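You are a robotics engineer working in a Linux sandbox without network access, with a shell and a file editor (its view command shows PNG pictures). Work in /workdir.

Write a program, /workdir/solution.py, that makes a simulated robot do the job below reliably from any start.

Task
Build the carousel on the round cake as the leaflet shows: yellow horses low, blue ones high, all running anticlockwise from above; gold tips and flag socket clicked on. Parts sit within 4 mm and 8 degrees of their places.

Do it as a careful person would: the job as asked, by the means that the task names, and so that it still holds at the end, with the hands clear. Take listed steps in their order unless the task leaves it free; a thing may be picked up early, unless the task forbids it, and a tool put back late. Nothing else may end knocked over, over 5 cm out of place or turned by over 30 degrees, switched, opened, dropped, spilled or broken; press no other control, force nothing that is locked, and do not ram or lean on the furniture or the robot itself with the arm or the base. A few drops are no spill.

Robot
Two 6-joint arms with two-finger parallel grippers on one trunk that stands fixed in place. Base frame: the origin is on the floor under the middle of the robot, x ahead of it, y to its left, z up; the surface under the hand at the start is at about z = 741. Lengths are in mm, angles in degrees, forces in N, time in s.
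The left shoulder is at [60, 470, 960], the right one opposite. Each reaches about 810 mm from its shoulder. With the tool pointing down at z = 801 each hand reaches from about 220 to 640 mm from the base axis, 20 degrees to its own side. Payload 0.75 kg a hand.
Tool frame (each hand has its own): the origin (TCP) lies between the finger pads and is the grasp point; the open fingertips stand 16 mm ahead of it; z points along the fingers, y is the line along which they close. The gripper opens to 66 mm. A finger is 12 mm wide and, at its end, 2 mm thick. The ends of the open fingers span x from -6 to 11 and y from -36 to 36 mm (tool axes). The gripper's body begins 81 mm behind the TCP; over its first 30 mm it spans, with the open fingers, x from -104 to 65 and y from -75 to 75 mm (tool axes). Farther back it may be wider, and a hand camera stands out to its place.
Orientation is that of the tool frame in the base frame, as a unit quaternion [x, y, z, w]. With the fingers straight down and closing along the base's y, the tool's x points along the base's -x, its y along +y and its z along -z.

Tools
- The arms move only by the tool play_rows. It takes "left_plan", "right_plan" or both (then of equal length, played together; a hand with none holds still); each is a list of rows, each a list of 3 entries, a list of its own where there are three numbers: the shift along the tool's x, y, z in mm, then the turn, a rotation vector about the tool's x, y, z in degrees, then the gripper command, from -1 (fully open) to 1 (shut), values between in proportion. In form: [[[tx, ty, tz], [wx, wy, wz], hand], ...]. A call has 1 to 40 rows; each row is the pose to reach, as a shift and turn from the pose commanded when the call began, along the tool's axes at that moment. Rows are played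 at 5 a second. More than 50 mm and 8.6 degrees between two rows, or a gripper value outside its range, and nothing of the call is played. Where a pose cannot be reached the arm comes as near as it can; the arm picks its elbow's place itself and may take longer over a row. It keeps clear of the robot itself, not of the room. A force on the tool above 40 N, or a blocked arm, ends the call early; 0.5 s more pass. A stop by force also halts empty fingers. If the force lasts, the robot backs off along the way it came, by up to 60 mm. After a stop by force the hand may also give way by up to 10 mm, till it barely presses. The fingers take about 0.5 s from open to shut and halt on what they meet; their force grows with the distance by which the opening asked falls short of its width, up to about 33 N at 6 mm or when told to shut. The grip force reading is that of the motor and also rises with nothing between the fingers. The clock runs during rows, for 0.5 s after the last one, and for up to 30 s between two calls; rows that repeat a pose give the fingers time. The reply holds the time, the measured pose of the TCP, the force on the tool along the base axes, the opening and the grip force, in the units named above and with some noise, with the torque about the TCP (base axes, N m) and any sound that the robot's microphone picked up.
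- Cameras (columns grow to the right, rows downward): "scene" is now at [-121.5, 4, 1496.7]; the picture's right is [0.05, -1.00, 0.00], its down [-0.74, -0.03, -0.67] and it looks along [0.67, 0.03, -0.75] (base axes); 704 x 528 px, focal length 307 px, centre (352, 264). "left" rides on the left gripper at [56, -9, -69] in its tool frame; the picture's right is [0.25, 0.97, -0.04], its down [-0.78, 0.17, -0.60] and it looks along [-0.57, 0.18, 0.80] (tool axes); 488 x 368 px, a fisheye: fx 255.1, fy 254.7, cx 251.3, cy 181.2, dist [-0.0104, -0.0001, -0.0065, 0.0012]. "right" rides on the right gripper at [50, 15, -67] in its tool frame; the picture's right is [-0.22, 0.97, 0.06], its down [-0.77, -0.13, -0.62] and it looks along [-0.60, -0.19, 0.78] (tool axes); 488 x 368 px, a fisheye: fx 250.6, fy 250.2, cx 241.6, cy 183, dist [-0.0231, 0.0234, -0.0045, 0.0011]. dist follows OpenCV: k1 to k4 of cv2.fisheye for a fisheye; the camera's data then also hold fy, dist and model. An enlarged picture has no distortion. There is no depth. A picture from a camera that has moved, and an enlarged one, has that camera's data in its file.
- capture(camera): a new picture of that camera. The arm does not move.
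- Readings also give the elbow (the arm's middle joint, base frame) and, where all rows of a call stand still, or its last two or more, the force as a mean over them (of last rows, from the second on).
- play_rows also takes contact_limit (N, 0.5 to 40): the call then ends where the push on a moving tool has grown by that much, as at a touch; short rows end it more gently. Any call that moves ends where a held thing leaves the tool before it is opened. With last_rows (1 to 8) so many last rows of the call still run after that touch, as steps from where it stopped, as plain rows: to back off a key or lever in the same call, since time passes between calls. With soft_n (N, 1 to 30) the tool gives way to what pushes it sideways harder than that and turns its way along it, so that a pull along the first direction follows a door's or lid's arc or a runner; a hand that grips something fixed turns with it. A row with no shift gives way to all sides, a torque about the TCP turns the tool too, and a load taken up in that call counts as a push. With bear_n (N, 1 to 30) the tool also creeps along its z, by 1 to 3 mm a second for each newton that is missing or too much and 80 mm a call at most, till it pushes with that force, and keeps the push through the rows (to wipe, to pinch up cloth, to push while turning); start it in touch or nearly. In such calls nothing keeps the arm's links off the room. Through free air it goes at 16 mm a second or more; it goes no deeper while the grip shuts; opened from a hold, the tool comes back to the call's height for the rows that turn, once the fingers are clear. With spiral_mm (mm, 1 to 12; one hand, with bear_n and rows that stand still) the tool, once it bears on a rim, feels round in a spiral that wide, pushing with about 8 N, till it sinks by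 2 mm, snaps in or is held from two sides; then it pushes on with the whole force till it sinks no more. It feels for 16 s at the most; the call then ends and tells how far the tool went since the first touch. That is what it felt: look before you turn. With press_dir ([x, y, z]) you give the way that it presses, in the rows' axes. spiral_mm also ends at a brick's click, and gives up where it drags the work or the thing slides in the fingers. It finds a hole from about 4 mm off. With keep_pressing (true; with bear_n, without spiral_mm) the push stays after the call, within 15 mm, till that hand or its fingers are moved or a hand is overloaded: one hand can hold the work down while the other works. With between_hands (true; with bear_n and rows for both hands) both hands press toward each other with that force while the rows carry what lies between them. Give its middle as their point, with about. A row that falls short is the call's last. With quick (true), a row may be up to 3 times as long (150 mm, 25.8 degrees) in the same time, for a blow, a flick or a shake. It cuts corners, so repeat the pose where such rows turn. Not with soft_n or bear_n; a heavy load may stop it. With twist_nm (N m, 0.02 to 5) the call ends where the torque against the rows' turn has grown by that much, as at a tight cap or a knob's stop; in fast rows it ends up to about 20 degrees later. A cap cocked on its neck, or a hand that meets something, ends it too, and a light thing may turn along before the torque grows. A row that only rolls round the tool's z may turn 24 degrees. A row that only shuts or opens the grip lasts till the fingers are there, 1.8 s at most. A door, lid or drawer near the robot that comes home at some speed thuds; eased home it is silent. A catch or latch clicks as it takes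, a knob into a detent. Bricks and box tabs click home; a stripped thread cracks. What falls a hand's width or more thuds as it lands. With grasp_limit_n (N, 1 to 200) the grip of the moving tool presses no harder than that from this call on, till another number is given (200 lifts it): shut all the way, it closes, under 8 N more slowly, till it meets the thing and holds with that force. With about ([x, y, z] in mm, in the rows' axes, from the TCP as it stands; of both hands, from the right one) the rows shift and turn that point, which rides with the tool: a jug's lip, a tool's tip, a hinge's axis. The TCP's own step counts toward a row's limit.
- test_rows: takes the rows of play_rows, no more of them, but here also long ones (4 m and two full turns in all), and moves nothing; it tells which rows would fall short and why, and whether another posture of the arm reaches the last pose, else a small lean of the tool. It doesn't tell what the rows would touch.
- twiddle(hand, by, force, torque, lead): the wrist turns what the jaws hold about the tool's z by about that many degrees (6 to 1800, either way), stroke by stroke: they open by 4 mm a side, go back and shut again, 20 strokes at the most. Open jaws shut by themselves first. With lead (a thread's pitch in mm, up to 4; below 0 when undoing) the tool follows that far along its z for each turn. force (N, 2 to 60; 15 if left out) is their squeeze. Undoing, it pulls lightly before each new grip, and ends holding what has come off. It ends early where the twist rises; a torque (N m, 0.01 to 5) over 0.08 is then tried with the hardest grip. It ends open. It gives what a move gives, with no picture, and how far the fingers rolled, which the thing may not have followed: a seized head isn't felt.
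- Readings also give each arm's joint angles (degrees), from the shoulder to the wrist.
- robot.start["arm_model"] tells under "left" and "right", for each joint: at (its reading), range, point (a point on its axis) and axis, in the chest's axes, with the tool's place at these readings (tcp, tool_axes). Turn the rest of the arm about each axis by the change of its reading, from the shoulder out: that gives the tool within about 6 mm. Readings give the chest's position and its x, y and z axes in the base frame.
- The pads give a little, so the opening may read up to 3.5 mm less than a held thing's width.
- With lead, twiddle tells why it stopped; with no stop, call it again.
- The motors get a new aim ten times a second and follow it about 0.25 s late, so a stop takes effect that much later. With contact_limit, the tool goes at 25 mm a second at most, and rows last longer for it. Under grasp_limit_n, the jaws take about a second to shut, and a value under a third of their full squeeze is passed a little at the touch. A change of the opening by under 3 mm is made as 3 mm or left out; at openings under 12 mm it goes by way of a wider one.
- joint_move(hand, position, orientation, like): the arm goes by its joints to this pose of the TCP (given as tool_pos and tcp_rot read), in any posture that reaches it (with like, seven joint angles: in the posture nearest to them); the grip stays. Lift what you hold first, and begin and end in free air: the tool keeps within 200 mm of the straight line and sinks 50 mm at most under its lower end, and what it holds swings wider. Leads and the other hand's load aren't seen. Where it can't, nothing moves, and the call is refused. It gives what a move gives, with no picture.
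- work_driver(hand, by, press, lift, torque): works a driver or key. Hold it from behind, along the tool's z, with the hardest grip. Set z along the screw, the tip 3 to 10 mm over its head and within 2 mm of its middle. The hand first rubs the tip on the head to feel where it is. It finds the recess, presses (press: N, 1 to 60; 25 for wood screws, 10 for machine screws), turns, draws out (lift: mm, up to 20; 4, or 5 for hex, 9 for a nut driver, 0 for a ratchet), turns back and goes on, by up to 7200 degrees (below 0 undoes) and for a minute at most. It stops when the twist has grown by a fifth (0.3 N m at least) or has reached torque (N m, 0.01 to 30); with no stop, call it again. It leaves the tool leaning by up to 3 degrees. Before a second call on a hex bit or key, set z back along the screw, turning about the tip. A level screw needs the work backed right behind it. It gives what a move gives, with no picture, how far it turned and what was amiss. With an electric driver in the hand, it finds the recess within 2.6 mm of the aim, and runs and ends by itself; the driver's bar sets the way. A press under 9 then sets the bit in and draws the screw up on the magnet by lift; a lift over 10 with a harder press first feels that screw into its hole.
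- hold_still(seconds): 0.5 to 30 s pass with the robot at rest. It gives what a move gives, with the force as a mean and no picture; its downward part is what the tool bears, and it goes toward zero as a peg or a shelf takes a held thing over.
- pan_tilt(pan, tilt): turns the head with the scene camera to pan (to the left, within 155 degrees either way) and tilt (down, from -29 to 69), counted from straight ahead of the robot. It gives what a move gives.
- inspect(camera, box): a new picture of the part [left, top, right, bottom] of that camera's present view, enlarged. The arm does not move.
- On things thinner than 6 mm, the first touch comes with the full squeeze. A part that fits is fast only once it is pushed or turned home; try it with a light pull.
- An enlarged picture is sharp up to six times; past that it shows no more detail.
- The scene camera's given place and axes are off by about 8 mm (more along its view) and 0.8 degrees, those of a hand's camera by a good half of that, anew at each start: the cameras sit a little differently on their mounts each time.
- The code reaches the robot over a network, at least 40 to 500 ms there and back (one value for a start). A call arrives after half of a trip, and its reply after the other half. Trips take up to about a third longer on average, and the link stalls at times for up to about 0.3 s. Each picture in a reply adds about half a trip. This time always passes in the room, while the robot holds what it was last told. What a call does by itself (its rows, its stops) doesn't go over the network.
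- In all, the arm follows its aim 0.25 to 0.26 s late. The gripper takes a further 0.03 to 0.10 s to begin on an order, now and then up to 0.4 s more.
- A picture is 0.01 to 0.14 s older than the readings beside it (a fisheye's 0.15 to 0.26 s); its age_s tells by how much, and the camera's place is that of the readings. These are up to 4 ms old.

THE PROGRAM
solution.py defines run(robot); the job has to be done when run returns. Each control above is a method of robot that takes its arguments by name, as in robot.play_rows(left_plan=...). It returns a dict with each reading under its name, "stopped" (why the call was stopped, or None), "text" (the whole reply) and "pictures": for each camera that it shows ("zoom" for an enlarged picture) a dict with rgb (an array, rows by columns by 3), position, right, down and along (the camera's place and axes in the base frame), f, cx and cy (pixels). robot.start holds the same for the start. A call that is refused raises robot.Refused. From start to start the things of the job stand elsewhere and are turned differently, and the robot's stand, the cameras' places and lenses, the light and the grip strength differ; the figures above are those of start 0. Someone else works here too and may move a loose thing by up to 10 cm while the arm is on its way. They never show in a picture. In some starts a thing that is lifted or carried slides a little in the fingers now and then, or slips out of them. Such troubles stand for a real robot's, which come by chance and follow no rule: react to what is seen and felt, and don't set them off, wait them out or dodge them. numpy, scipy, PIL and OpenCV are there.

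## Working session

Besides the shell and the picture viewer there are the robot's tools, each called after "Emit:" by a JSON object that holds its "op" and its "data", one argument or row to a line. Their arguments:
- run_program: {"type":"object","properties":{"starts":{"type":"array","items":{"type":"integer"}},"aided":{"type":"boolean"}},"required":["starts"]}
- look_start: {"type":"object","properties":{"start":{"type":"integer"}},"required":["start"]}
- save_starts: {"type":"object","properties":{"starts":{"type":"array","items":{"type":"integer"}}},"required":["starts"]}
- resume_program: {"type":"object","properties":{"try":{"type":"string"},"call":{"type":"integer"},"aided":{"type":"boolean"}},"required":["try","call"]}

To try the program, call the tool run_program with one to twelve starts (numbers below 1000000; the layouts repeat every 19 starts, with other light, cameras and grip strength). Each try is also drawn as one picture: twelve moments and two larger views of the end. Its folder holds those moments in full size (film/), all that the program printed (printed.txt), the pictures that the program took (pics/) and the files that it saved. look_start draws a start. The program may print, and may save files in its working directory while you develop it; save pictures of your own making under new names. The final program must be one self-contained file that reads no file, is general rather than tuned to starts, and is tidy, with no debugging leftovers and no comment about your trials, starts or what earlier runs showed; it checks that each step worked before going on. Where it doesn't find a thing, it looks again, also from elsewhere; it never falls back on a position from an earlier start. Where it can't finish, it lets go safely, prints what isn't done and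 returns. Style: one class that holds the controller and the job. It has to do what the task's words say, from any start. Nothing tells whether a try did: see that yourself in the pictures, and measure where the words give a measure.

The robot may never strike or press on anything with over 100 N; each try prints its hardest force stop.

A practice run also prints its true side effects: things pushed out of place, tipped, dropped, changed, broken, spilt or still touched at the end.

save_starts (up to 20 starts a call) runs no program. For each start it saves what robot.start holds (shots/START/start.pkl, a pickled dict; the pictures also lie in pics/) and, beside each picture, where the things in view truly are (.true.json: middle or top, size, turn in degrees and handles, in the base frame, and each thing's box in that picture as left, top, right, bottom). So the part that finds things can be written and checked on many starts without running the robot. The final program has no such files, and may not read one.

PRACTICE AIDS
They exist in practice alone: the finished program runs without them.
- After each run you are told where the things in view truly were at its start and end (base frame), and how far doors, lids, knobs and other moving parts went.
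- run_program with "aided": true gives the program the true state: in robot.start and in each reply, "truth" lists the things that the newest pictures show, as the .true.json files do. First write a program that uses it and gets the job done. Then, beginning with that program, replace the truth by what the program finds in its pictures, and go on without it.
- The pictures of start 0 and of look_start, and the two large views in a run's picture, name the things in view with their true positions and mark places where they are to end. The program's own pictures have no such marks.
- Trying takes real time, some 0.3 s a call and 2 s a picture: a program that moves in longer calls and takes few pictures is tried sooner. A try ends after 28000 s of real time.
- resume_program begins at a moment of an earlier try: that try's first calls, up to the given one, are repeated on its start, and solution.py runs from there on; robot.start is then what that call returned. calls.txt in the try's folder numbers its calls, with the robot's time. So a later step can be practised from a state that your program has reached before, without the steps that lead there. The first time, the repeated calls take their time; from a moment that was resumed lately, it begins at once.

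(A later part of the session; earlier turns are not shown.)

```bash
cd /workdir && wc -l src/*.py dev/*.py && cat src/a_geom.py src/b_pics.py
```

```text
   147 src/a_geom.py
   134 src/b_pics.py
   101 src/c_shapes.py
   205 src/d_fit.py
    55 src/e_room.py
    25 src/f_holds.py
   249 src/m_ctl.py
    80 src/n_travel.py
   133 src/o_survey.py
   103 src/p_plan.py
    51 src/q_work.py
     3 src/z_run.py
    10 dev/a1.py
     7 dev/a2.py
    67 dev/c1.py
    24 dev/c2.py
    37 dev/c3.py
    18 dev/c4.py
    19 dev/c5.py
    18 dev/c6.py
     9 dev/c7.py
    56 dev/dbg.py
    26 dev/e1.py
    47 dev/e2.py
    48 dev/e3.py
    21 dev/e4.py
    49 dev/e5.py
    36 dev/f1.py
    15 dev/f2.py
    10 dev/f3.py
    14 dev/f4.py
    13 dev/f5.py
     8 dev/f6.py
    13 dev/g1.py
    21 dev/g2.py
     5 dev/g3.py
    46 dev/kin0.py
    12 dev/mont.py
     3 dev/p1.py
    19 dev/s1.py
     9 dev/sf.py
    17 dev/t1.py
    11 dev/t10.py
    14 dev/t2.py
    37 dev/t3.py
    20 dev/t4.py
    16 dev/t5.py
    11 dev/t6.py
    29 dev/t7.py
    23 dev/t8.py
    25 dev/t9.py
    28 dev/trial.py
    12 dev/u.py
     7 dev/v1.py
     4 dev/v2.py
    62 dev/w.py
    13 dev/x1.py
    14 dev/x2.py
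    21 dev/x3.py
     9 dev/x4.py
    11 dev/x5.py
    32 dev/x6.py
     7 dev/x7.py
    12 dev/x8.py
  2401 total
"""Builds the carousel on the cake with two soft arms, guided by their cameras."""
from itertools import product
from types import SimpleNamespace as Record

import cv2
import numpy as np
from numpy.linalg import inv, norm
from scipy import ndimage
from scipy.optimize import least_squares
from scipy.spatial import ConvexHull
from scipy.spatial.distance import cdist
from scipy.spatial.transform import Rotation

# ---------------------------------------------------------------- poses (4 x 4; mm, degrees)

UP = np.array([0.0, 0.0, 1.0])


def pose(axes=np.eye(3), place=(0, 0, 0)):
    T = np.eye(4)
    T[:3, :3], T[:3, 3] = axes, place
    return T


def shift(x=0.0, y=0.0, z=0.0):
    return pose(place=(x, y, z))


def turn(axis, angle):
    i, j = {"x": (1, 2), "y": (2, 0), "z": (0, 1)}[axis]
    c, s = np.cos(np.radians(angle)), np.sin(np.radians(angle))
    T = np.eye(4)
    T[i, i], T[i, j], T[j, i], T[j, j] = c, -s, s, c
    return T


def apply(T, points):
    return np.asarray(points, float) @ T[:3, :3].T + T[:3, 3]


def nudged(T, step):
    """T shifted by step[:3] and turned about its own origin by step[3:], in the outer frame."""
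    return pose(Rotation.from_rotvec(step[3:], degrees=True).as_matrix() @ T[:3, :3], T[:3, 3] + step[:3])


def difference(A, B):
    """The step that nudges B onto A."""
    return np.r_[A[:3, 3] - B[:3, 3], Rotation.from_matrix(A[:3, :3] @ B[:3, :3].T).as_rotvec(degrees=True)]


def unit(v):
    return v / (norm(v, axis=-1, keepdims=True) + 1e-12)


def frame(z, x):
    """The rotation whose z axis is z and whose x axis is nearest to x."""
    z = unit(np.asarray(z, float))
    y = unit(np.cross(z, x))
    return pose(np.column_stack([np.cross(y, z), y, z]))


def bearing(v):
    return np.degrees(np.arctan2(v[1], v[0]))


def wrapped(angle, period=360):
    return (angle + period / 2) % period - period / 2


def circle(radius, z, angles):
    a = np.radians(angles)
    return np.stack(np.broadcast_arrays(radius * np.cos(a), radius * np.sin(a), z), -1)


# ---------------------------------------------------------------- the arms

HANDS = ("left", "right")
SHOULDER = {"left": np.array([60, 470, 960.0]), "right": np.array([60, -470, 960.0])}
JOINT_SIGN = {"left": np.array([-1, 1, 1, -1, 1, -1.0]), "right": np.ones(6)}
UPPER_ARM, FOREARM, WRIST_TO_TCP, ELBOW_BEND = 305.85, 300.0, 199.75, 11.227
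JOINT_LOW = np.array([-120, -85, 24, -165, 10, -170])
JOINT_HIGH = np.array([120, 67, 165, 165, 121, 170])
FRICTION = np.array([0.27, 0.58, 0.62, 0.24, 0.17, 0.37])
PARKED = np.array([0, -35, 110, 0, 100, 0.0])


def links(hand, q):
    """The frames at the shoulder, the elbow, the wrist and the TCP."""
    shoulder = shift(*SHOULDER[hand]) @ turn("z", q[0])
    elbow = shoulder @ turn("y", q[1] + ELBOW_BEND) @ shift(z=UPPER_ARM) @ turn("y", q[2] - ELBOW_BEND)
    wrist = elbow @ shift(z=FOREARM) @ turn("z", q[3])
    return shoulder, elbow, wrist, wrist @ turn("y", q[4]) @ shift(z=WRIST_TO_TCP) @ turn("z", q[5])


def tool_pose(hand, q):
    return links(hand, q)[3]


def jacobian(hand, q):
    """The tool's step for one degree of each joint."""
    shoulder, elbow, wrist, tool = links(hand, q)
    joints = [(shoulder, 2), (shoulder, 1), (elbow, 1), (wrist, 2), (wrist, 1), (tool, 2)]
    axes = np.array([T[:3, i] for T, i in joints])
    levers = np.array([tool[:3, 3] - T[:3, 3] for T, _ in joints])
    return np.c_[np.radians(np.cross(axes, levers)), axes].T


def joints_for(hand, T):
    """The joint angles for a tool pose; beyond its reach the arm is stretched out."""
    w = T[:3, 3] - T[:3, 2] * WRIST_TO_TCP - SHOULDER[hand]
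    fold = np.arccos(np.clip((w @ w - UPPER_ARM ** 2 - FOREARM ** 2) / (2 * UPPER_ARM * FOREARM), -1, 1))
    lean = np.arctan2(np.hypot(w[0], w[1]), w[2]) - np.arctan2(FOREARM * np.sin(fold), UPPER_ARM + FOREARM * np.cos(fold))
    M = (turn("z", bearing(w)) @ turn("y", np.degrees(lean + fold))).T @ T
    wrist = np.arctan2(M[1, 2], M[0, 2]), np.arccos(np.clip(M[2, 2], -1, 1)), np.arctan2(M[2, 1], -M[2, 0])
    return np.degrees([np.arctan2(w[1], w[0]), lean, fold, *wrist]) + [0, -ELBOW_BEND, ELBOW_BEND, 0, 0, 0]


def joint_room(q):
    """How many degrees the tightest joint is from the end of its working range."""
    return min((q - JOINT_LOW).min(), (JOINT_HIGH - q).min())


def sag(hand, q):
    """How far the arm's own weight turns each joint beyond its command."""
    shoulder, elbow, wrist, tool = links(hand, q)
    out = shoulder[:3, 0]
    upper, fore, tip = np.sin(np.radians(q[1] + ELBOW_BEND)), elbow[:3, 2] @ out, tool[:3, 2] @ out
    moment = np.cross(tool[:3, 2] - 0.2 * tool[:3, 0], -UP)
    return np.array([0, 0.85 * upper + 0.6 * fore + 0.25 * tip, 0.55 * fore + 0.33 * tip,
                     0.6 * moment @ wrist[:3, 2], 0.5 * moment @ wrist[:3, 1], 0])


# What parts the readings from the truth: joint offsets, joint gains, flex, lean of the base, set of the hand.
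FLAW_SPREAD = np.r_[1, 0.7, 0.7, 2, 1.2, 2, [0.3] * 6, 0.1, 0.3, 0.3, [0.7] * 3, [0.3] * 3]


def true_pose(hand, q, flaws):
    bent = q + flaws[:6] + flaws[6:12] * np.radians(q - [0, 0, 90, 0, 70, 0]) + flaws[12] * sag(hand, q)
    base = shift(*SHOULDER[hand]) @ turn("x", flaws[13]) @ turn("y", flaws[14]) @ shift(*-SHOULDER[hand])
    return base @ tool_pose(hand, bent) @ nudged(np.eye(4), flaws[15:])


JOINT_PLAY = np.array([0.1, 0.08, 0.08, 0.25, 0.08, 0.25])
# Views of the cake for the calibration: swing from the line of the shoulder, dip, distance, roll.
CALIBRATION_VIEWS = [(0, 45, 380, 0), (0, 35, 450, 0), (-25, 40, 420, -50), (-25, 48, 370, 40), (0, 50, 340, 110), (25, 45, 370, 60),
                     (25, 40, 400, -30), (0, 50, 340, -90), (-30, 45, 290, 0), (0, 42, 240, 0), (30, 45, 290, 0)]


# ---------------------------------------------------------------- pictures

def tones_of(rgb):
    """Log red/green, log blue/green and log brightness: the first two hardly change with the shade."""
    log = np.log(rgb)
    return np.stack([log[..., 0] - log[..., 1], log[..., 2] - log[..., 1], np.log(rgb.mean(-1))], -1)


def make_view(picture, T, balance=1.0):
    """A pinhole picture, white-balanced, with the pose T of its camera."""
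    rgb = (cv2.GaussianBlur(np.asarray(picture["rgb"], np.float32), (0, 0), 0.7) + 4) * np.float32(balance)
    return Record(rgb=rgb, tones=tones_of(rgb), T=T, f=picture["f"], size=np.array(rgb.shape[1::-1]),
                  centre=np.array([picture["cx"], picture["cy"]]) - 0.5)


def camera_pose(picture):
    axes = np.column_stack([picture["right"], picture["down"], picture["along"]])
    return pose(Rotation.from_matrix(axes).as_matrix(), picture["position"])


def project(view, points, T=None):
    X = apply(inv(view.T if T is None else T), points)
    return view.centre + view.f * X[..., :2] / np.maximum(X[..., 2:], 1)


def on_level(view, pixels, z):
    """The points at height z that lie behind these pixels."""
    xy = (np.asarray(pixels, float) - view.centre) / view.f
    rays = np.concatenate([xy, np.ones_like(xy[..., :1])], -1) @ view.T[:3, :3].T
    return view.T[:3, 3] + rays * (z - view.T[2, 3]) / np.minimum(rays[..., 2:], -1e-3)


def in_picture(view, pixels, border=0):
    return np.all((pixels > border) & (pixels < view.size - 1 - border), -1)


def sample(image, pixels):
    return cv2.remap(image, np.asarray(pixels, np.float32), None, cv2.INTER_LINEAR, borderMode=cv2.BORDER_REPLICATE)


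def patch(reach, step):
    """A square grid of points in the x-y plane."""
    a = np.arange(-round(reach / step), round(reach / step) + 1) * step
    return np.dstack([*np.meshgrid(a, a), np.zeros((len(a), len(a)))])


def band_mean(image, inner, outer, step):
    """For every grid point, the mean over the ring between two radii around it."""
    r = norm(patch(outer + step, step), axis=2)
    kernel = np.clip((outer - r) / step + 0.5, 0, 1) * np.clip((r - inner) / step + 0.5, 0, 1)
    return cv2.filter2D(image, -1, (kernel / kernel.sum()).astype(np.float32))


def crest(values, index):
    """Where the parabola through a peak and its two neighbours has its top, counted from the peak."""
    a, b, c = (np.take_along_axis(values, np.expand_dims(index + k, -1), -1)[..., 0] for k in (-1, 0, 1))
    return np.clip(0.5 * (c - a) / np.maximum(2 * b - a - c, 1e-9), -0.5, 0.5)


# ---------------------------------------------------------------- the cake (origin: middle of its top)

CAKE_HEIGHT, BOARD_HEIGHT, POLE_CIRCLE, CANOPY_DISC = 70.5, 24.4, 62.0, 5.7
RINGS = circle(POLE_CIRCLE, 0.0, np.arange(4) * 90)
DOTS = circle(97.8, np.tile([-21, -34.4], 16), np.arange(32) * 11.25)


def ring_response(tones, step):
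    return band_mean(tones[..., 0], 4.4, 6.3, step) - band_mean(tones[..., 0], 6.9, 8.8, step)


def find_rings(view, cake, scale):
    """The pixels of the four ringed holes, in the order of RINGS, from a rough pose of the cake."""
    grid = patch(170, 1)
    pixels = project(view, apply(cake, grid * scale))
    tones = sample(view.tones, pixels)
    dark = band_mean(tones[..., 2], 4.4, 8, 1) - band_mean(tones[..., 2], -1, 2.5, 1)
    around = band_mean(tones[..., 0], 8, 16, 1)
    mint = np.clip((np.median(around) - around) / (np.median(around) - np.percentile(around, 5)), 0, 1)
    rings = np.minimum(ring_response(tones, 1) + 0.03, 0.4 * dark) * mint * in_picture(view, pixels)
    rows, columns = np.nonzero((rings == ndimage.maximum_filter(rings, 15)) & (rings > 0.03))
    strongest = np.argsort(-rings[rows, columns])[:12]
    spots = grid[rows, columns][strongest] @ [1, 1j, 0]
    corners, worst_gap = None, 14
    for a, b in product(spots, spots):
        if 74 < abs(b - a) < 102:
            square = np.array([a, b, b + 1j * (b - a), a + 1j * (b - a)])
            gaps = abs(square[:, None] - spots)
            if gaps.min(1).max() < worst_gap:
                worst_gap = gaps.min(1).max()
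                corners = np.roll(gaps.argmin(1), -np.argmax((square - square.mean()).real))
    return None if corners is None else pixels[rows, columns][strongest[corners]]


def find_marks(view, cake, scale):
    """The rings and pink dots that lie near where the cake's pose puts them: their model points and pixels."""
    step = 0.4
    grid = patch(14, step)
    near = norm(grid, axis=2) < 4.5
    eye = apply(inv(cake), view.T[:3, 3]) / scale
    facing = np.sum(unit(eye - DOTS) * unit(DOTS * [1, 1, 0]), 1) > 0.3
    points, pixels = [], []
    for point in np.r_[RINGS, DOTS[facing]]:
        plane = np.eye(4) if point[2] == 0 else frame(eye - point, UP)
        T = cake @ shift(*point * scale) @ plane
        tones = sample(view.tones, project(view, apply(T, grid * scale)))
        response = ring_response(tones, step) if point[2] == 0 else (
            band_mean(tones[..., 0], -1, 2, step) - band_mean(tones[..., 0], 2.4, 4, step)) / 2
        row, column = np.unravel_index(np.argmax(response * near), near.shape)
        spot = grid[row, column] + step * np.array([crest(response[row], column), crest(response[:, column], row), 0])
        pixel = project(view, apply(T, spot * scale))
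        if response[row, column] > 0.04 and norm(spot) < 4 and in_picture(view, pixel, 8):
            points.append(point)
            pixels.append(pixel)
    return np.reshape(points, (-1, 3)), np.reshape(pixels, (-1, 2))


def sight_cake(view, cake, scale):
    """The cake's marks in a picture whose camera pose is only roughly known, and the pose that they imply."""
    points, pixels = RINGS, find_rings(view, cake, scale)
    if pixels is None:
        return None

    def misfit(step):
        return (project(view, apply(nudged(cake, step), points * scale)) - pixels).ravel()

    step = np.zeros(6)
    for again in (True, True, False):
        step = least_squares(lambda s: np.r_[misfit(s) * 3, s[3:5] / 4], step, loss="soft_l1").x
        if again:
            points, pixels = find_marks(view, nudged(cake, step), scale)
    good = norm(misfit(step).reshape(-1, 2), axis=1) < 0.7
    return Record(view=view, points=points[good], pixels=pixels[good], cake=nudged(cake, step)) if good.sum() >= 7 else None
```

```bash
cd /workdir && cat src/c_shapes.py src/d_fit.py
```

```text
# ---------------------------------------------------------------- shapes: lists of coloured convex pieces

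def solid(colour, points):
    hull = ConvexHull(points)
    return Record(colour=colour, points=hull.points[hull.vertices], planes=np.unique(hull.equations.round(4), axis=0))


def lathe(colour, *profile, sides=32):
    """A round piece from (radius, height) pairs."""
    return solid(colour, np.concatenate([circle(r, z, np.arange(sides) * 360 / sides) for r, z in profile]))


def slab(colour, thickness, *corners):
    """A flat upright piece from (x, height) pairs."""
    return solid(colour, [(x, side * thickness / 2, z) for x, z in corners for side in (-1, 1)])


def block(colour, xs, ys, zs):
    return solid(colour, list(product(xs, ys, zs)))


def bore(radius, place, colour="dark"):
    """The mouth of an upright hole, or a ring round it: it is seen from above and hides nothing."""
    return Record(colour=colour, points=circle(radius, 0.0, np.arange(0, 360, 15)) + place, planes=None)


def resized(pieces, scale):
    return [Record(colour=p.colour, points=p.points * scale, planes=None if p.planes is None else p.planes * [1, 1, 1, scale])
            for p in pieces]


# Body, neck, head, ear, tail and legs, each between two discs (x, height, radius); the horse runs along x.
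HORSE_LIMBS = [((-11.5, 17.9, 8.6), (10.5, 17.7, 8.5)), ((12, 22, 6.1), (18.7, 33.6, 4.9)), ((17.9, 36, 4), (26.6, 30.2, 4.1)),
               ((16, 39.2, 1.6), (15.3, 42.7, 1.5)), ((-18, 21.7, 2.7), (-25.6, 22.6, 2.7)), ((-25.6, 22.6, 2.7), (-28.5, 14, 2.7)),
               ((-13.2, 12, 2.7), (-17, 5.4, 2.8)), ((-17, 5.4, 2.7), (-23.7, 2.8, 2.8)),
               ((13.8, 13.5, 2.8), (20.9, 10.5, 2.9)), ((20.9, 10.5, 2.7), (21.9, 3.6, 2.7))]


def horse_shape(colour):
    limbs = [np.concatenate([circle(r, 0, np.arange(0, 360, 30))[:, :2] + (x, z) for x, z, r in discs]) for discs in HORSE_LIMBS]
    return [slab(colour, 12.3, *corners) for corners in limbs] + [lathe(colour, (6, 0), (6, 29)), bore(3.6, (0, 0, 28.5))]


def spacer_shape(colour, height):
    return [lathe(colour, (7.6, 0), (8.1, 0.5), (8.1, height - 0.5), (7.6, height)), bore(3.6, (0, 0, height - 0.5))]


SHAPES = {
    "column": [lathe("white", (6, 0), (7.6, 3), (7.6, 33.6)), lathe("striped", (13.5, 33.6), (13.5, 125)),
               lathe("white", (3.8, 125), (3.8, 176), (2.2, 179.6))],
    "pole": [lathe("gold", (1.4, 0), (2.85, 2.8), (2.85, 139.7), (1.4, 142.5), sides=24)],
    "short spacer": spacer_shape("orange", 13.3),
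    "tall spacer": spacer_shape("purple", 32.3),
    "yellow horse": horse_shape("yellow"),
    "blue horse": horse_shape("blue"),
    "canopy": [lathe("pink", (75.7, 0), (75.7, CANOPY_DISC), sides=48), lathe("striped", (49, CANOPY_DISC), (13.3, 26)),
               lathe("white", (13.3, 26), (13.3, 41.8)), bore(4.6, (0, 0, 41.5)), *[bore(4.2, ring + CANOPY_DISC * UP) for ring in RINGS]],
    "tip": [lathe("gold", (7.55, 0), (7.55, 7.8), (7.1, 12.3), (2.85, 16.15))],
    "socket": [lathe("gold", (12.35, 0), (12.35, 15.2)), lathe("gold", (8.5, 15.2), (8.5, 29.8), (8, 30.4)), bore(2.1, (0, 0, 29.9))],
    "flag": [lathe("white", (0.8, 0), (1.65, 2), (1.65, 33.3), sides=16),
             *[slab("red", 4.5, (-7.7, z), (13.8, z), (9.1, 43.2), (-7.7, 43.2)) for z in (33.3, 53.1)]],
}

FINGER = np.array([*product((-2.5, 7.5), (0, 1.8), [16]), *product((-29.7, 28.5), [7.4], [-60]), *product((-22.5, 21), [31.5], [-51]),
                   *product((-20, 20), (8, 31.5), [-81])])
HAND_BLOCKS = [((-20, 20), (-74, 74), (-102, -79)), ((-38, 22), (-32, 32), (-140, -88)),
               ((-110, -38), (-22, 22), (-140, -99)), ((-25, 25), (-30, 30), (-225, -140))]


def finger_shape(opening):
    return [solid("dark", (FINGER + [0, opening / 2, 0]) * [1, side, 1]) for side in (-1, 1)]


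def palm_shape(mount):
    """The hand behind the fingers, and its small camera on a stalk."""
    y = 13 * np.sign(mount[1, 3])
    camera = apply(pose(mount[:3, :3], (53, y, -82)), list(product((-9, 9), repeat=3)))
    return [block("dark", *sides) for sides in HAND_BLOCKS + [((20, 48), (y - 5, y + 5), (-94, -80))]] + [solid("dark", camera)]


CAKE_SHAPE = [lathe("mint", (100, -CAKE_HEIGHT), (100, -1.5)), lathe("white", (116, -CAKE_HEIGHT), (116, 12 - CAKE_HEIGHT))]
STAND_SHAPE = [block("dark", (-100, 215), (-620, 620), (0, 838)),
               *[solid("dark", lathe("dark", (105, -900), (105, 60)).points + place) for place in SHOULDER.values()]]

BOARD_SHAPE = [block("wood", (-137.7, 137.7), (-114, 114), (-BOARD_HEIGHT, 0))]
BOARD_ROWS = (-85.5, -28.5, 28.5, 85.5)
# Of the left and the right board: the holes that parts stand in, and the pegs (x, y, height).
BOARD_HOLES = ([("pole", 109.4, y) for y in BOARD_ROWS], [("column", -52.3, 80.7), ("flag", -52.3, -80.7)])
BOARD_PEGS = ([(38, y, 9) for y in BOARD_ROWS] + list(product((-34, -104.5), (-57, 57), [16])), [])
BOARD_HOLE_DEPTH = 19.2

# How many there are of each part; the large ones come first, since they explain most of a picture.
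KIT = {"column": 1, "canopy": 1, "pole": 4, "flag": 1, "blue horse": 2, "yellow horse": 2, "socket": 1,
       "tall spacer": 2, "short spacer": 2, "tip": 4}
LOOKALIKES = {"short spacer": "tip", "tip": "short spacer"}


def is_round(kind):
    return "horse" not in kind and kind != "flag"


# ---------------------------------------------------------------- fitting shapes to the outlines in pictures

# Hue (the bearing of the first two tones), its spread, and the saturations at which a colour begins and is certain.
HUES = {"gold": (-82, 17, 0.25, 1.0), "yellow": (-84, 8, 0.2, 0.9), "orange": (-60, 6, 0.35, 1.1), "wood": (-62, 6, 0.08, 0.4),
        "red": (-12, 8, 0.3, 0.9), "pink": (24, 10, 0.08, 0.45), "purple": (57, 8, 0.15, 0.55), "blue": (140, 8, 0.1, 0.45)}
NEIGHBOUR_HUES = {"gold": "orange", "orange": "gold"}


def share_of(colour, tones):
    """From 0 to 1: how surely these tones are of that colour."""
    hue, spread, begins, certain = HUES[colour]
    c, s = np.cos(np.radians(hue)), np.sin(np.radians(hue))
    along, across = c * tones[..., 0] + s * tones[..., 1], c * tones[..., 1] - s * tones[..., 0]
    tint = along - 2.5 * np.maximum(abs(across) - 0.08 - np.radians(spread) * along, 0)
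    return np.clip((tint - begins) / (certain - begins), 0, 1)


def crossed(piece, eye, points, margin, beyond):
    """Which lines from the eye to the points (or on past them) run through the piece, grown by the margin."""
    height = piece.planes[:, :3] @ eye + piece.planes[:, 3] - margin
    slope = (points - eye) @ piece.planes[:, :3].T + 1e-9
    t = -height / slope
    enters, leaves = np.where(slope < 0, t, 0).max(1), np.where(slope > 0, t, np.inf).min(1)
    return enters < np.minimum(leaves, np.inf if beyond else 1)


def hidden(eye, points, bodies, margin=0.7):
    covered = np.zeros(len(points), bool)
    for body in bodies:
        back = inv(body.T)
        for piece in body.pieces:
            if piece.planes is not None:
                covered |= crossed(piece, apply(back, eye), apply(back, points), margin, False)
    return covered


def outline(view, body, others):
    """The visible points of a body's outline (in its own frame), their outward normals and their colours."""
    eye = apply(inv(body.T), view.T[:3, 3])
    spacing = np.clip(0.6 * view.f / norm(eye), 2.5, 6)
    found = []
    for piece in body.pieces:
        corners = project(view, apply(body.T, piece.points))
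        loop = cv2.convexHull(corners.astype(np.float32), returnPoints=False)[:, 0]
        sides = corners[np.roll(loop, -1)] - corners[loop]
        ends = np.r_[0, np.cumsum(norm(sides, axis=1) + 1e-6)]
        side, t = np.divmod(np.interp(np.arange(0, ends[-1], spacing), ends, np.arange(len(ends))), 1)
        side = side.astype(int)
        points = piece.points[loop[side]] * (1 - t[:, None]) + piece.points[np.roll(loop, -1)[side]] * t[:, None]
        seen = in_picture(view, project(view, apply(body.T, points)), 4)
        is_bore = piece.planes is None
        if is_bore:
            seen &= unit(eye - points)[:, 2] > 0.2
        for other in body.pieces:
            if other is not piece and other.planes is not None:
                seen[seen] = ~crossed(other, eye, points[seen], -0.7 if is_bore else 0.3, not is_bore)
        found.append((points[seen], unit(sides[side[seen], ::-1] * [1, -1]), np.full(seen.sum(), piece.colour)))
    points, normals, colours = (np.concatenate(column) for column in zip(*found))
    seen = ~hidden(view.T[:3, 3], apply(body.T, points), [other for other in others if other is not body])
    return points[seen], normals[seen], colours[seen]


def edge_scores(view, pixels, normals, colours, reach):
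    """Along each normal, from -reach to reach: how much each pixel looks like the edge, and the bare gradient."""
    lines = pixels[:, None] + np.arange(-reach - 4, reach + 5)[:, None] * normals[:, None]
    rgb = np.mean([sample(view.rgb, lines + k * normals[:, None, ::-1] * [1, -1]) for k in (-1.2, 0, 1.2)], 0)
    gradient = norm(np.gradient(rgb, axis=1) / ndimage.maximum_filter1d(rgb, 9, axis=1), axis=2)[:, 4:-4]
    tones = tones_of(ndimage.uniform_filter1d(rgb, 3, axis=1))
    inside, outside = tones[:, 2:-6], tones[:, 6:-2]
    fits = np.zeros_like(gradient)
    for colour in set(colours):
        a, b = inside[colours == colour], outside[colours == colour]
        if colour == "dark":
            fit = (b[..., 2] - a[..., 2]) / 0.3
        elif colour in HUES:
            fit = (share_of(colour, a) - share_of(colour, b)) / 0.25
        else:
            fit = np.clip(2 - norm(a[..., :2], axis=2) / 0.25, 0, 1) * np.clip(0.8 + a[..., 2] - b[..., 2], 0, 1)
            if colour == "striped":
                fit = np.maximum(fit, (share_of("pink", a) - share_of("pink", b)) / 0.25)
        fits[colours == colour] = np.clip(fit, 0, 1)
    return fits * gradient ** 2 / (gradient ** 2 + 0.06 ** 2), gradient


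def freedom(things, pivot, mm, degrees):
    """The things may be off, all together, by about so much along and about the pivot's axes."""
    return Record(things=things, pivot=pivot, spread=np.r_[np.broadcast_to(mm, 3), np.broadcast_to(degrees, 3)])


def sensitivity(trace, freedoms):
    """How many pixels each outline point moves outward for one spread of each freedom."""
    view = trace.view
    world = apply(trace.body.T, trace.points)
    X = apply(inv(view.T), world)
    pull = np.c_[trace.normals, -np.sum(trace.normals * X[:, :2], 1) / X[:, 2]] * view.f / X[:, 2:] @ view.T[:3, :3].T
    columns = []
    for free in freedoms:
        sign = any(thing is trace.body for thing in free.things) - any(thing is view for thing in free.things)
        axes = free.pivot[:3, :3]
        columns.append(sign * free.spread * np.c_[pull @ axes, np.radians(np.cross(world - free.pivot[:3, 3], pull)) @ axes])
    return np.hstack(columns)


def best_displacement(scores, J):
    """Searches, coarse to fine, for the motion of the outline that lays it best on the scored edges."""
    rng = np.random.default_rng(0)
    U, size, _ = np.linalg.svd(J, full_matrices=False)
    # The few points that alone tell of a motion, like the end of a rod, are heard more often.
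    leverage = U ** 2 @ (size > 5) + 1 / len(U)
    chosen = np.searchsorted(np.cumsum(leverage), (np.arange(160) + 0.5) / 160 * leverage.sum())
    modes, scores = (U * size)[chosen, :6], scores[chosen]
    reach, rows = scores.shape[1] // 2, np.arange(len(scores))
    best, root = np.zeros(6), 1.3 * np.eye(6)
    for count in (3000, 1500, 800, 500, 400, 400):
        blur = max(0.8, 0.22 * np.sqrt(np.mean(np.sum((modes @ root) ** 2, 1))))
        field = ndimage.gaussian_filter1d(ndimage.maximum_filter1d(scores, 2 * int(blur) + 1, axis=1), blur, axis=1)
        field[:, [0, -1]] = 0
        tries = best + np.r_[np.zeros((1, 6)), rng.standard_normal((count, 6))] @ root.T
        columns = np.clip(np.rint(tries @ modes.T).astype(int) + reach, 0, 2 * reach)
        elite = tries[np.argsort(0.004 * np.sum(tries ** 2, 1) - field[rows, columns].mean(1))[:30]]
        best, root = elite[0], np.linalg.cholesky(1.3 * np.cov(elite.T) + 1e-6 * np.eye(6))
    return (U * size)[:, :6] @ best


def trace_outline(view, body, others, freedoms, search):
    """Pairs a body's outline with the edges of a picture: near by, or after a search through its freedoms."""
    points, normals, colours = outline(view, body, others)
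    trace = Record(view=view, body=body, points=points, normals=normals, count=len(points), quality=0.0)
    if len(points) < 12:
        return trace
    pixels = project(view, apply(body.T, points))
    pixels_per_mm = view.f / np.mean(apply(inv(view.T) @ body.T, points)[:, 2])
    trace.noise = np.hypot(0.35, 0.08 * pixels_per_mm)
    window = 1.2 + 1.5 * trace.noise
    J = sensitivity(trace, freedoms) if search else np.zeros((1, 1))
    reach = int(min(3 * norm(J, axis=1).max() + 2 * window + 2, 160))
    scores, gradient = edge_scores(view, pixels, normals, colours, reach)
    expected = best_displacement(scores, J) if search else np.zeros(len(points))
    scores = scores * (gradient == ndimage.maximum_filter1d(gradient, 3, axis=1))
    scores = scores * np.exp(-0.5 * ((np.arange(-reach, reach + 1) - expected[:, None]) / window) ** 2)
    edge = np.clip(np.argmax(scores * np.sqrt(gradient), 1), 1, 2 * reach - 1)
    trace.weights = np.clip(scores[np.arange(len(edge)), edge] / 0.25 - 0.4, 0, 1)
    trace.levels = np.sum(pixels * normals, 1) + edge - reach + crest(gradient, edge)
    trace.quality = trace.weights.mean()
    return trace


def misfit_of(trace):
    return np.sum(project(trace.view, apply(trace.body.T, trace.points)) * trace.normals, 1) - trace.levels


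def fit_outlines(pairs, freedoms, others, enough=0.4):
    """Moves bodies and views within their freedoms until the outlines of the (view, body) pairs lie on edges.

    Gives the traces, each with its quality from 0 to 1, and the covariance of the freedoms in spreads."""
    origins = [(thing, thing.T) for free in freedoms for thing in free.things]
    x = np.zeros(6 * len(freedoms))
    for search in (True, False, False):
        traces = [trace_outline(view, body, others, freedoms, search) for view, body in pairs]
        for tolerance in (100, 4, 2) if search else (2, 1.5):
            information, slope = np.eye(len(x)), x.copy()
            for trace in traces:
                if trace.quality > enough:
                    misfit, J = misfit_of(trace), sensitivity(trace, freedoms)
                    weights = trace.weights / (1 + (misfit / (tolerance * trace.noise)) ** 2)
                    weights = weights / trace.noise ** 2 / max(1, trace.count / 40)
                    # The whole outline may be seen a little too wide or too narrow.
                    weighted = J * weights[:, None] - np.outer(weights, weights @ J) / (weights.sum() + 2 / trace.noise ** 2)
                    information += weighted.T @ J
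                    slope += weighted.T @ misfit
            x -= np.linalg.solve(information, slope)
            for thing, T in origins:
                thing.T = T
            for free, step in zip(freedoms, x.reshape(-1, 6)):
                for thing in free.things:
                    thing.T = free.pivot @ nudged(np.eye(4), step * free.spread) @ inv(free.pivot) @ thing.T
    return traces, inv(information)


def silhouette(view, body, shade):
    """The body painted into an empty picture; shade(piece) gives each piece's value."""
    image = np.zeros(view.size[::-1], np.float32)
    for piece in body.pieces:
        corners = cv2.convexHull(np.float32(project(view, apply(body.T, piece.points))))
        cv2.fillConvexPoly(image, np.int32(np.clip(corners, -1e4, 1e4) * 8), float(shade(piece)), shift=3)
    return image


def best_overlay(view, share, body, colour, reach):
    """The shift in pixels at which the painted body is most like the map of a colour, and how like it is."""
    support = cv2.dilate(silhouette(view, body, lambda piece: 1), np.ones((9, 9), np.uint8))
    x, y, width, height = cv2.boundingRect(np.uint8(support))
    if min(width, height) < 10:
        return 0.0, np.zeros(2)
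    painted = silhouette(view, body, lambda piece: {colour: 1, "striped": 0.4, "dark": 0.6}.get(piece.colour, 0))
    weights = support[y:y + height, x:x + width] / support.sum()
    painted = painted[y:y + height, x:x + width] - np.sum(painted * support) / support.sum()
    window = np.pad(share, reach)[y:y + height + 2 * reach, x:x + width + 2 * reach]
    both, mean, square = (cv2.matchTemplate(a, b, cv2.TM_CCORR)
                          for a, b in ((window, weights * painted), (window, weights), (window ** 2, weights)))
    likeness = both / np.sqrt(np.sum(weights * painted ** 2) * (square - mean ** 2 + 0.02) + 1e-9)
    _, best, _, place = cv2.minMaxLoc(likeness)
    return best, np.array(place) - reach
```

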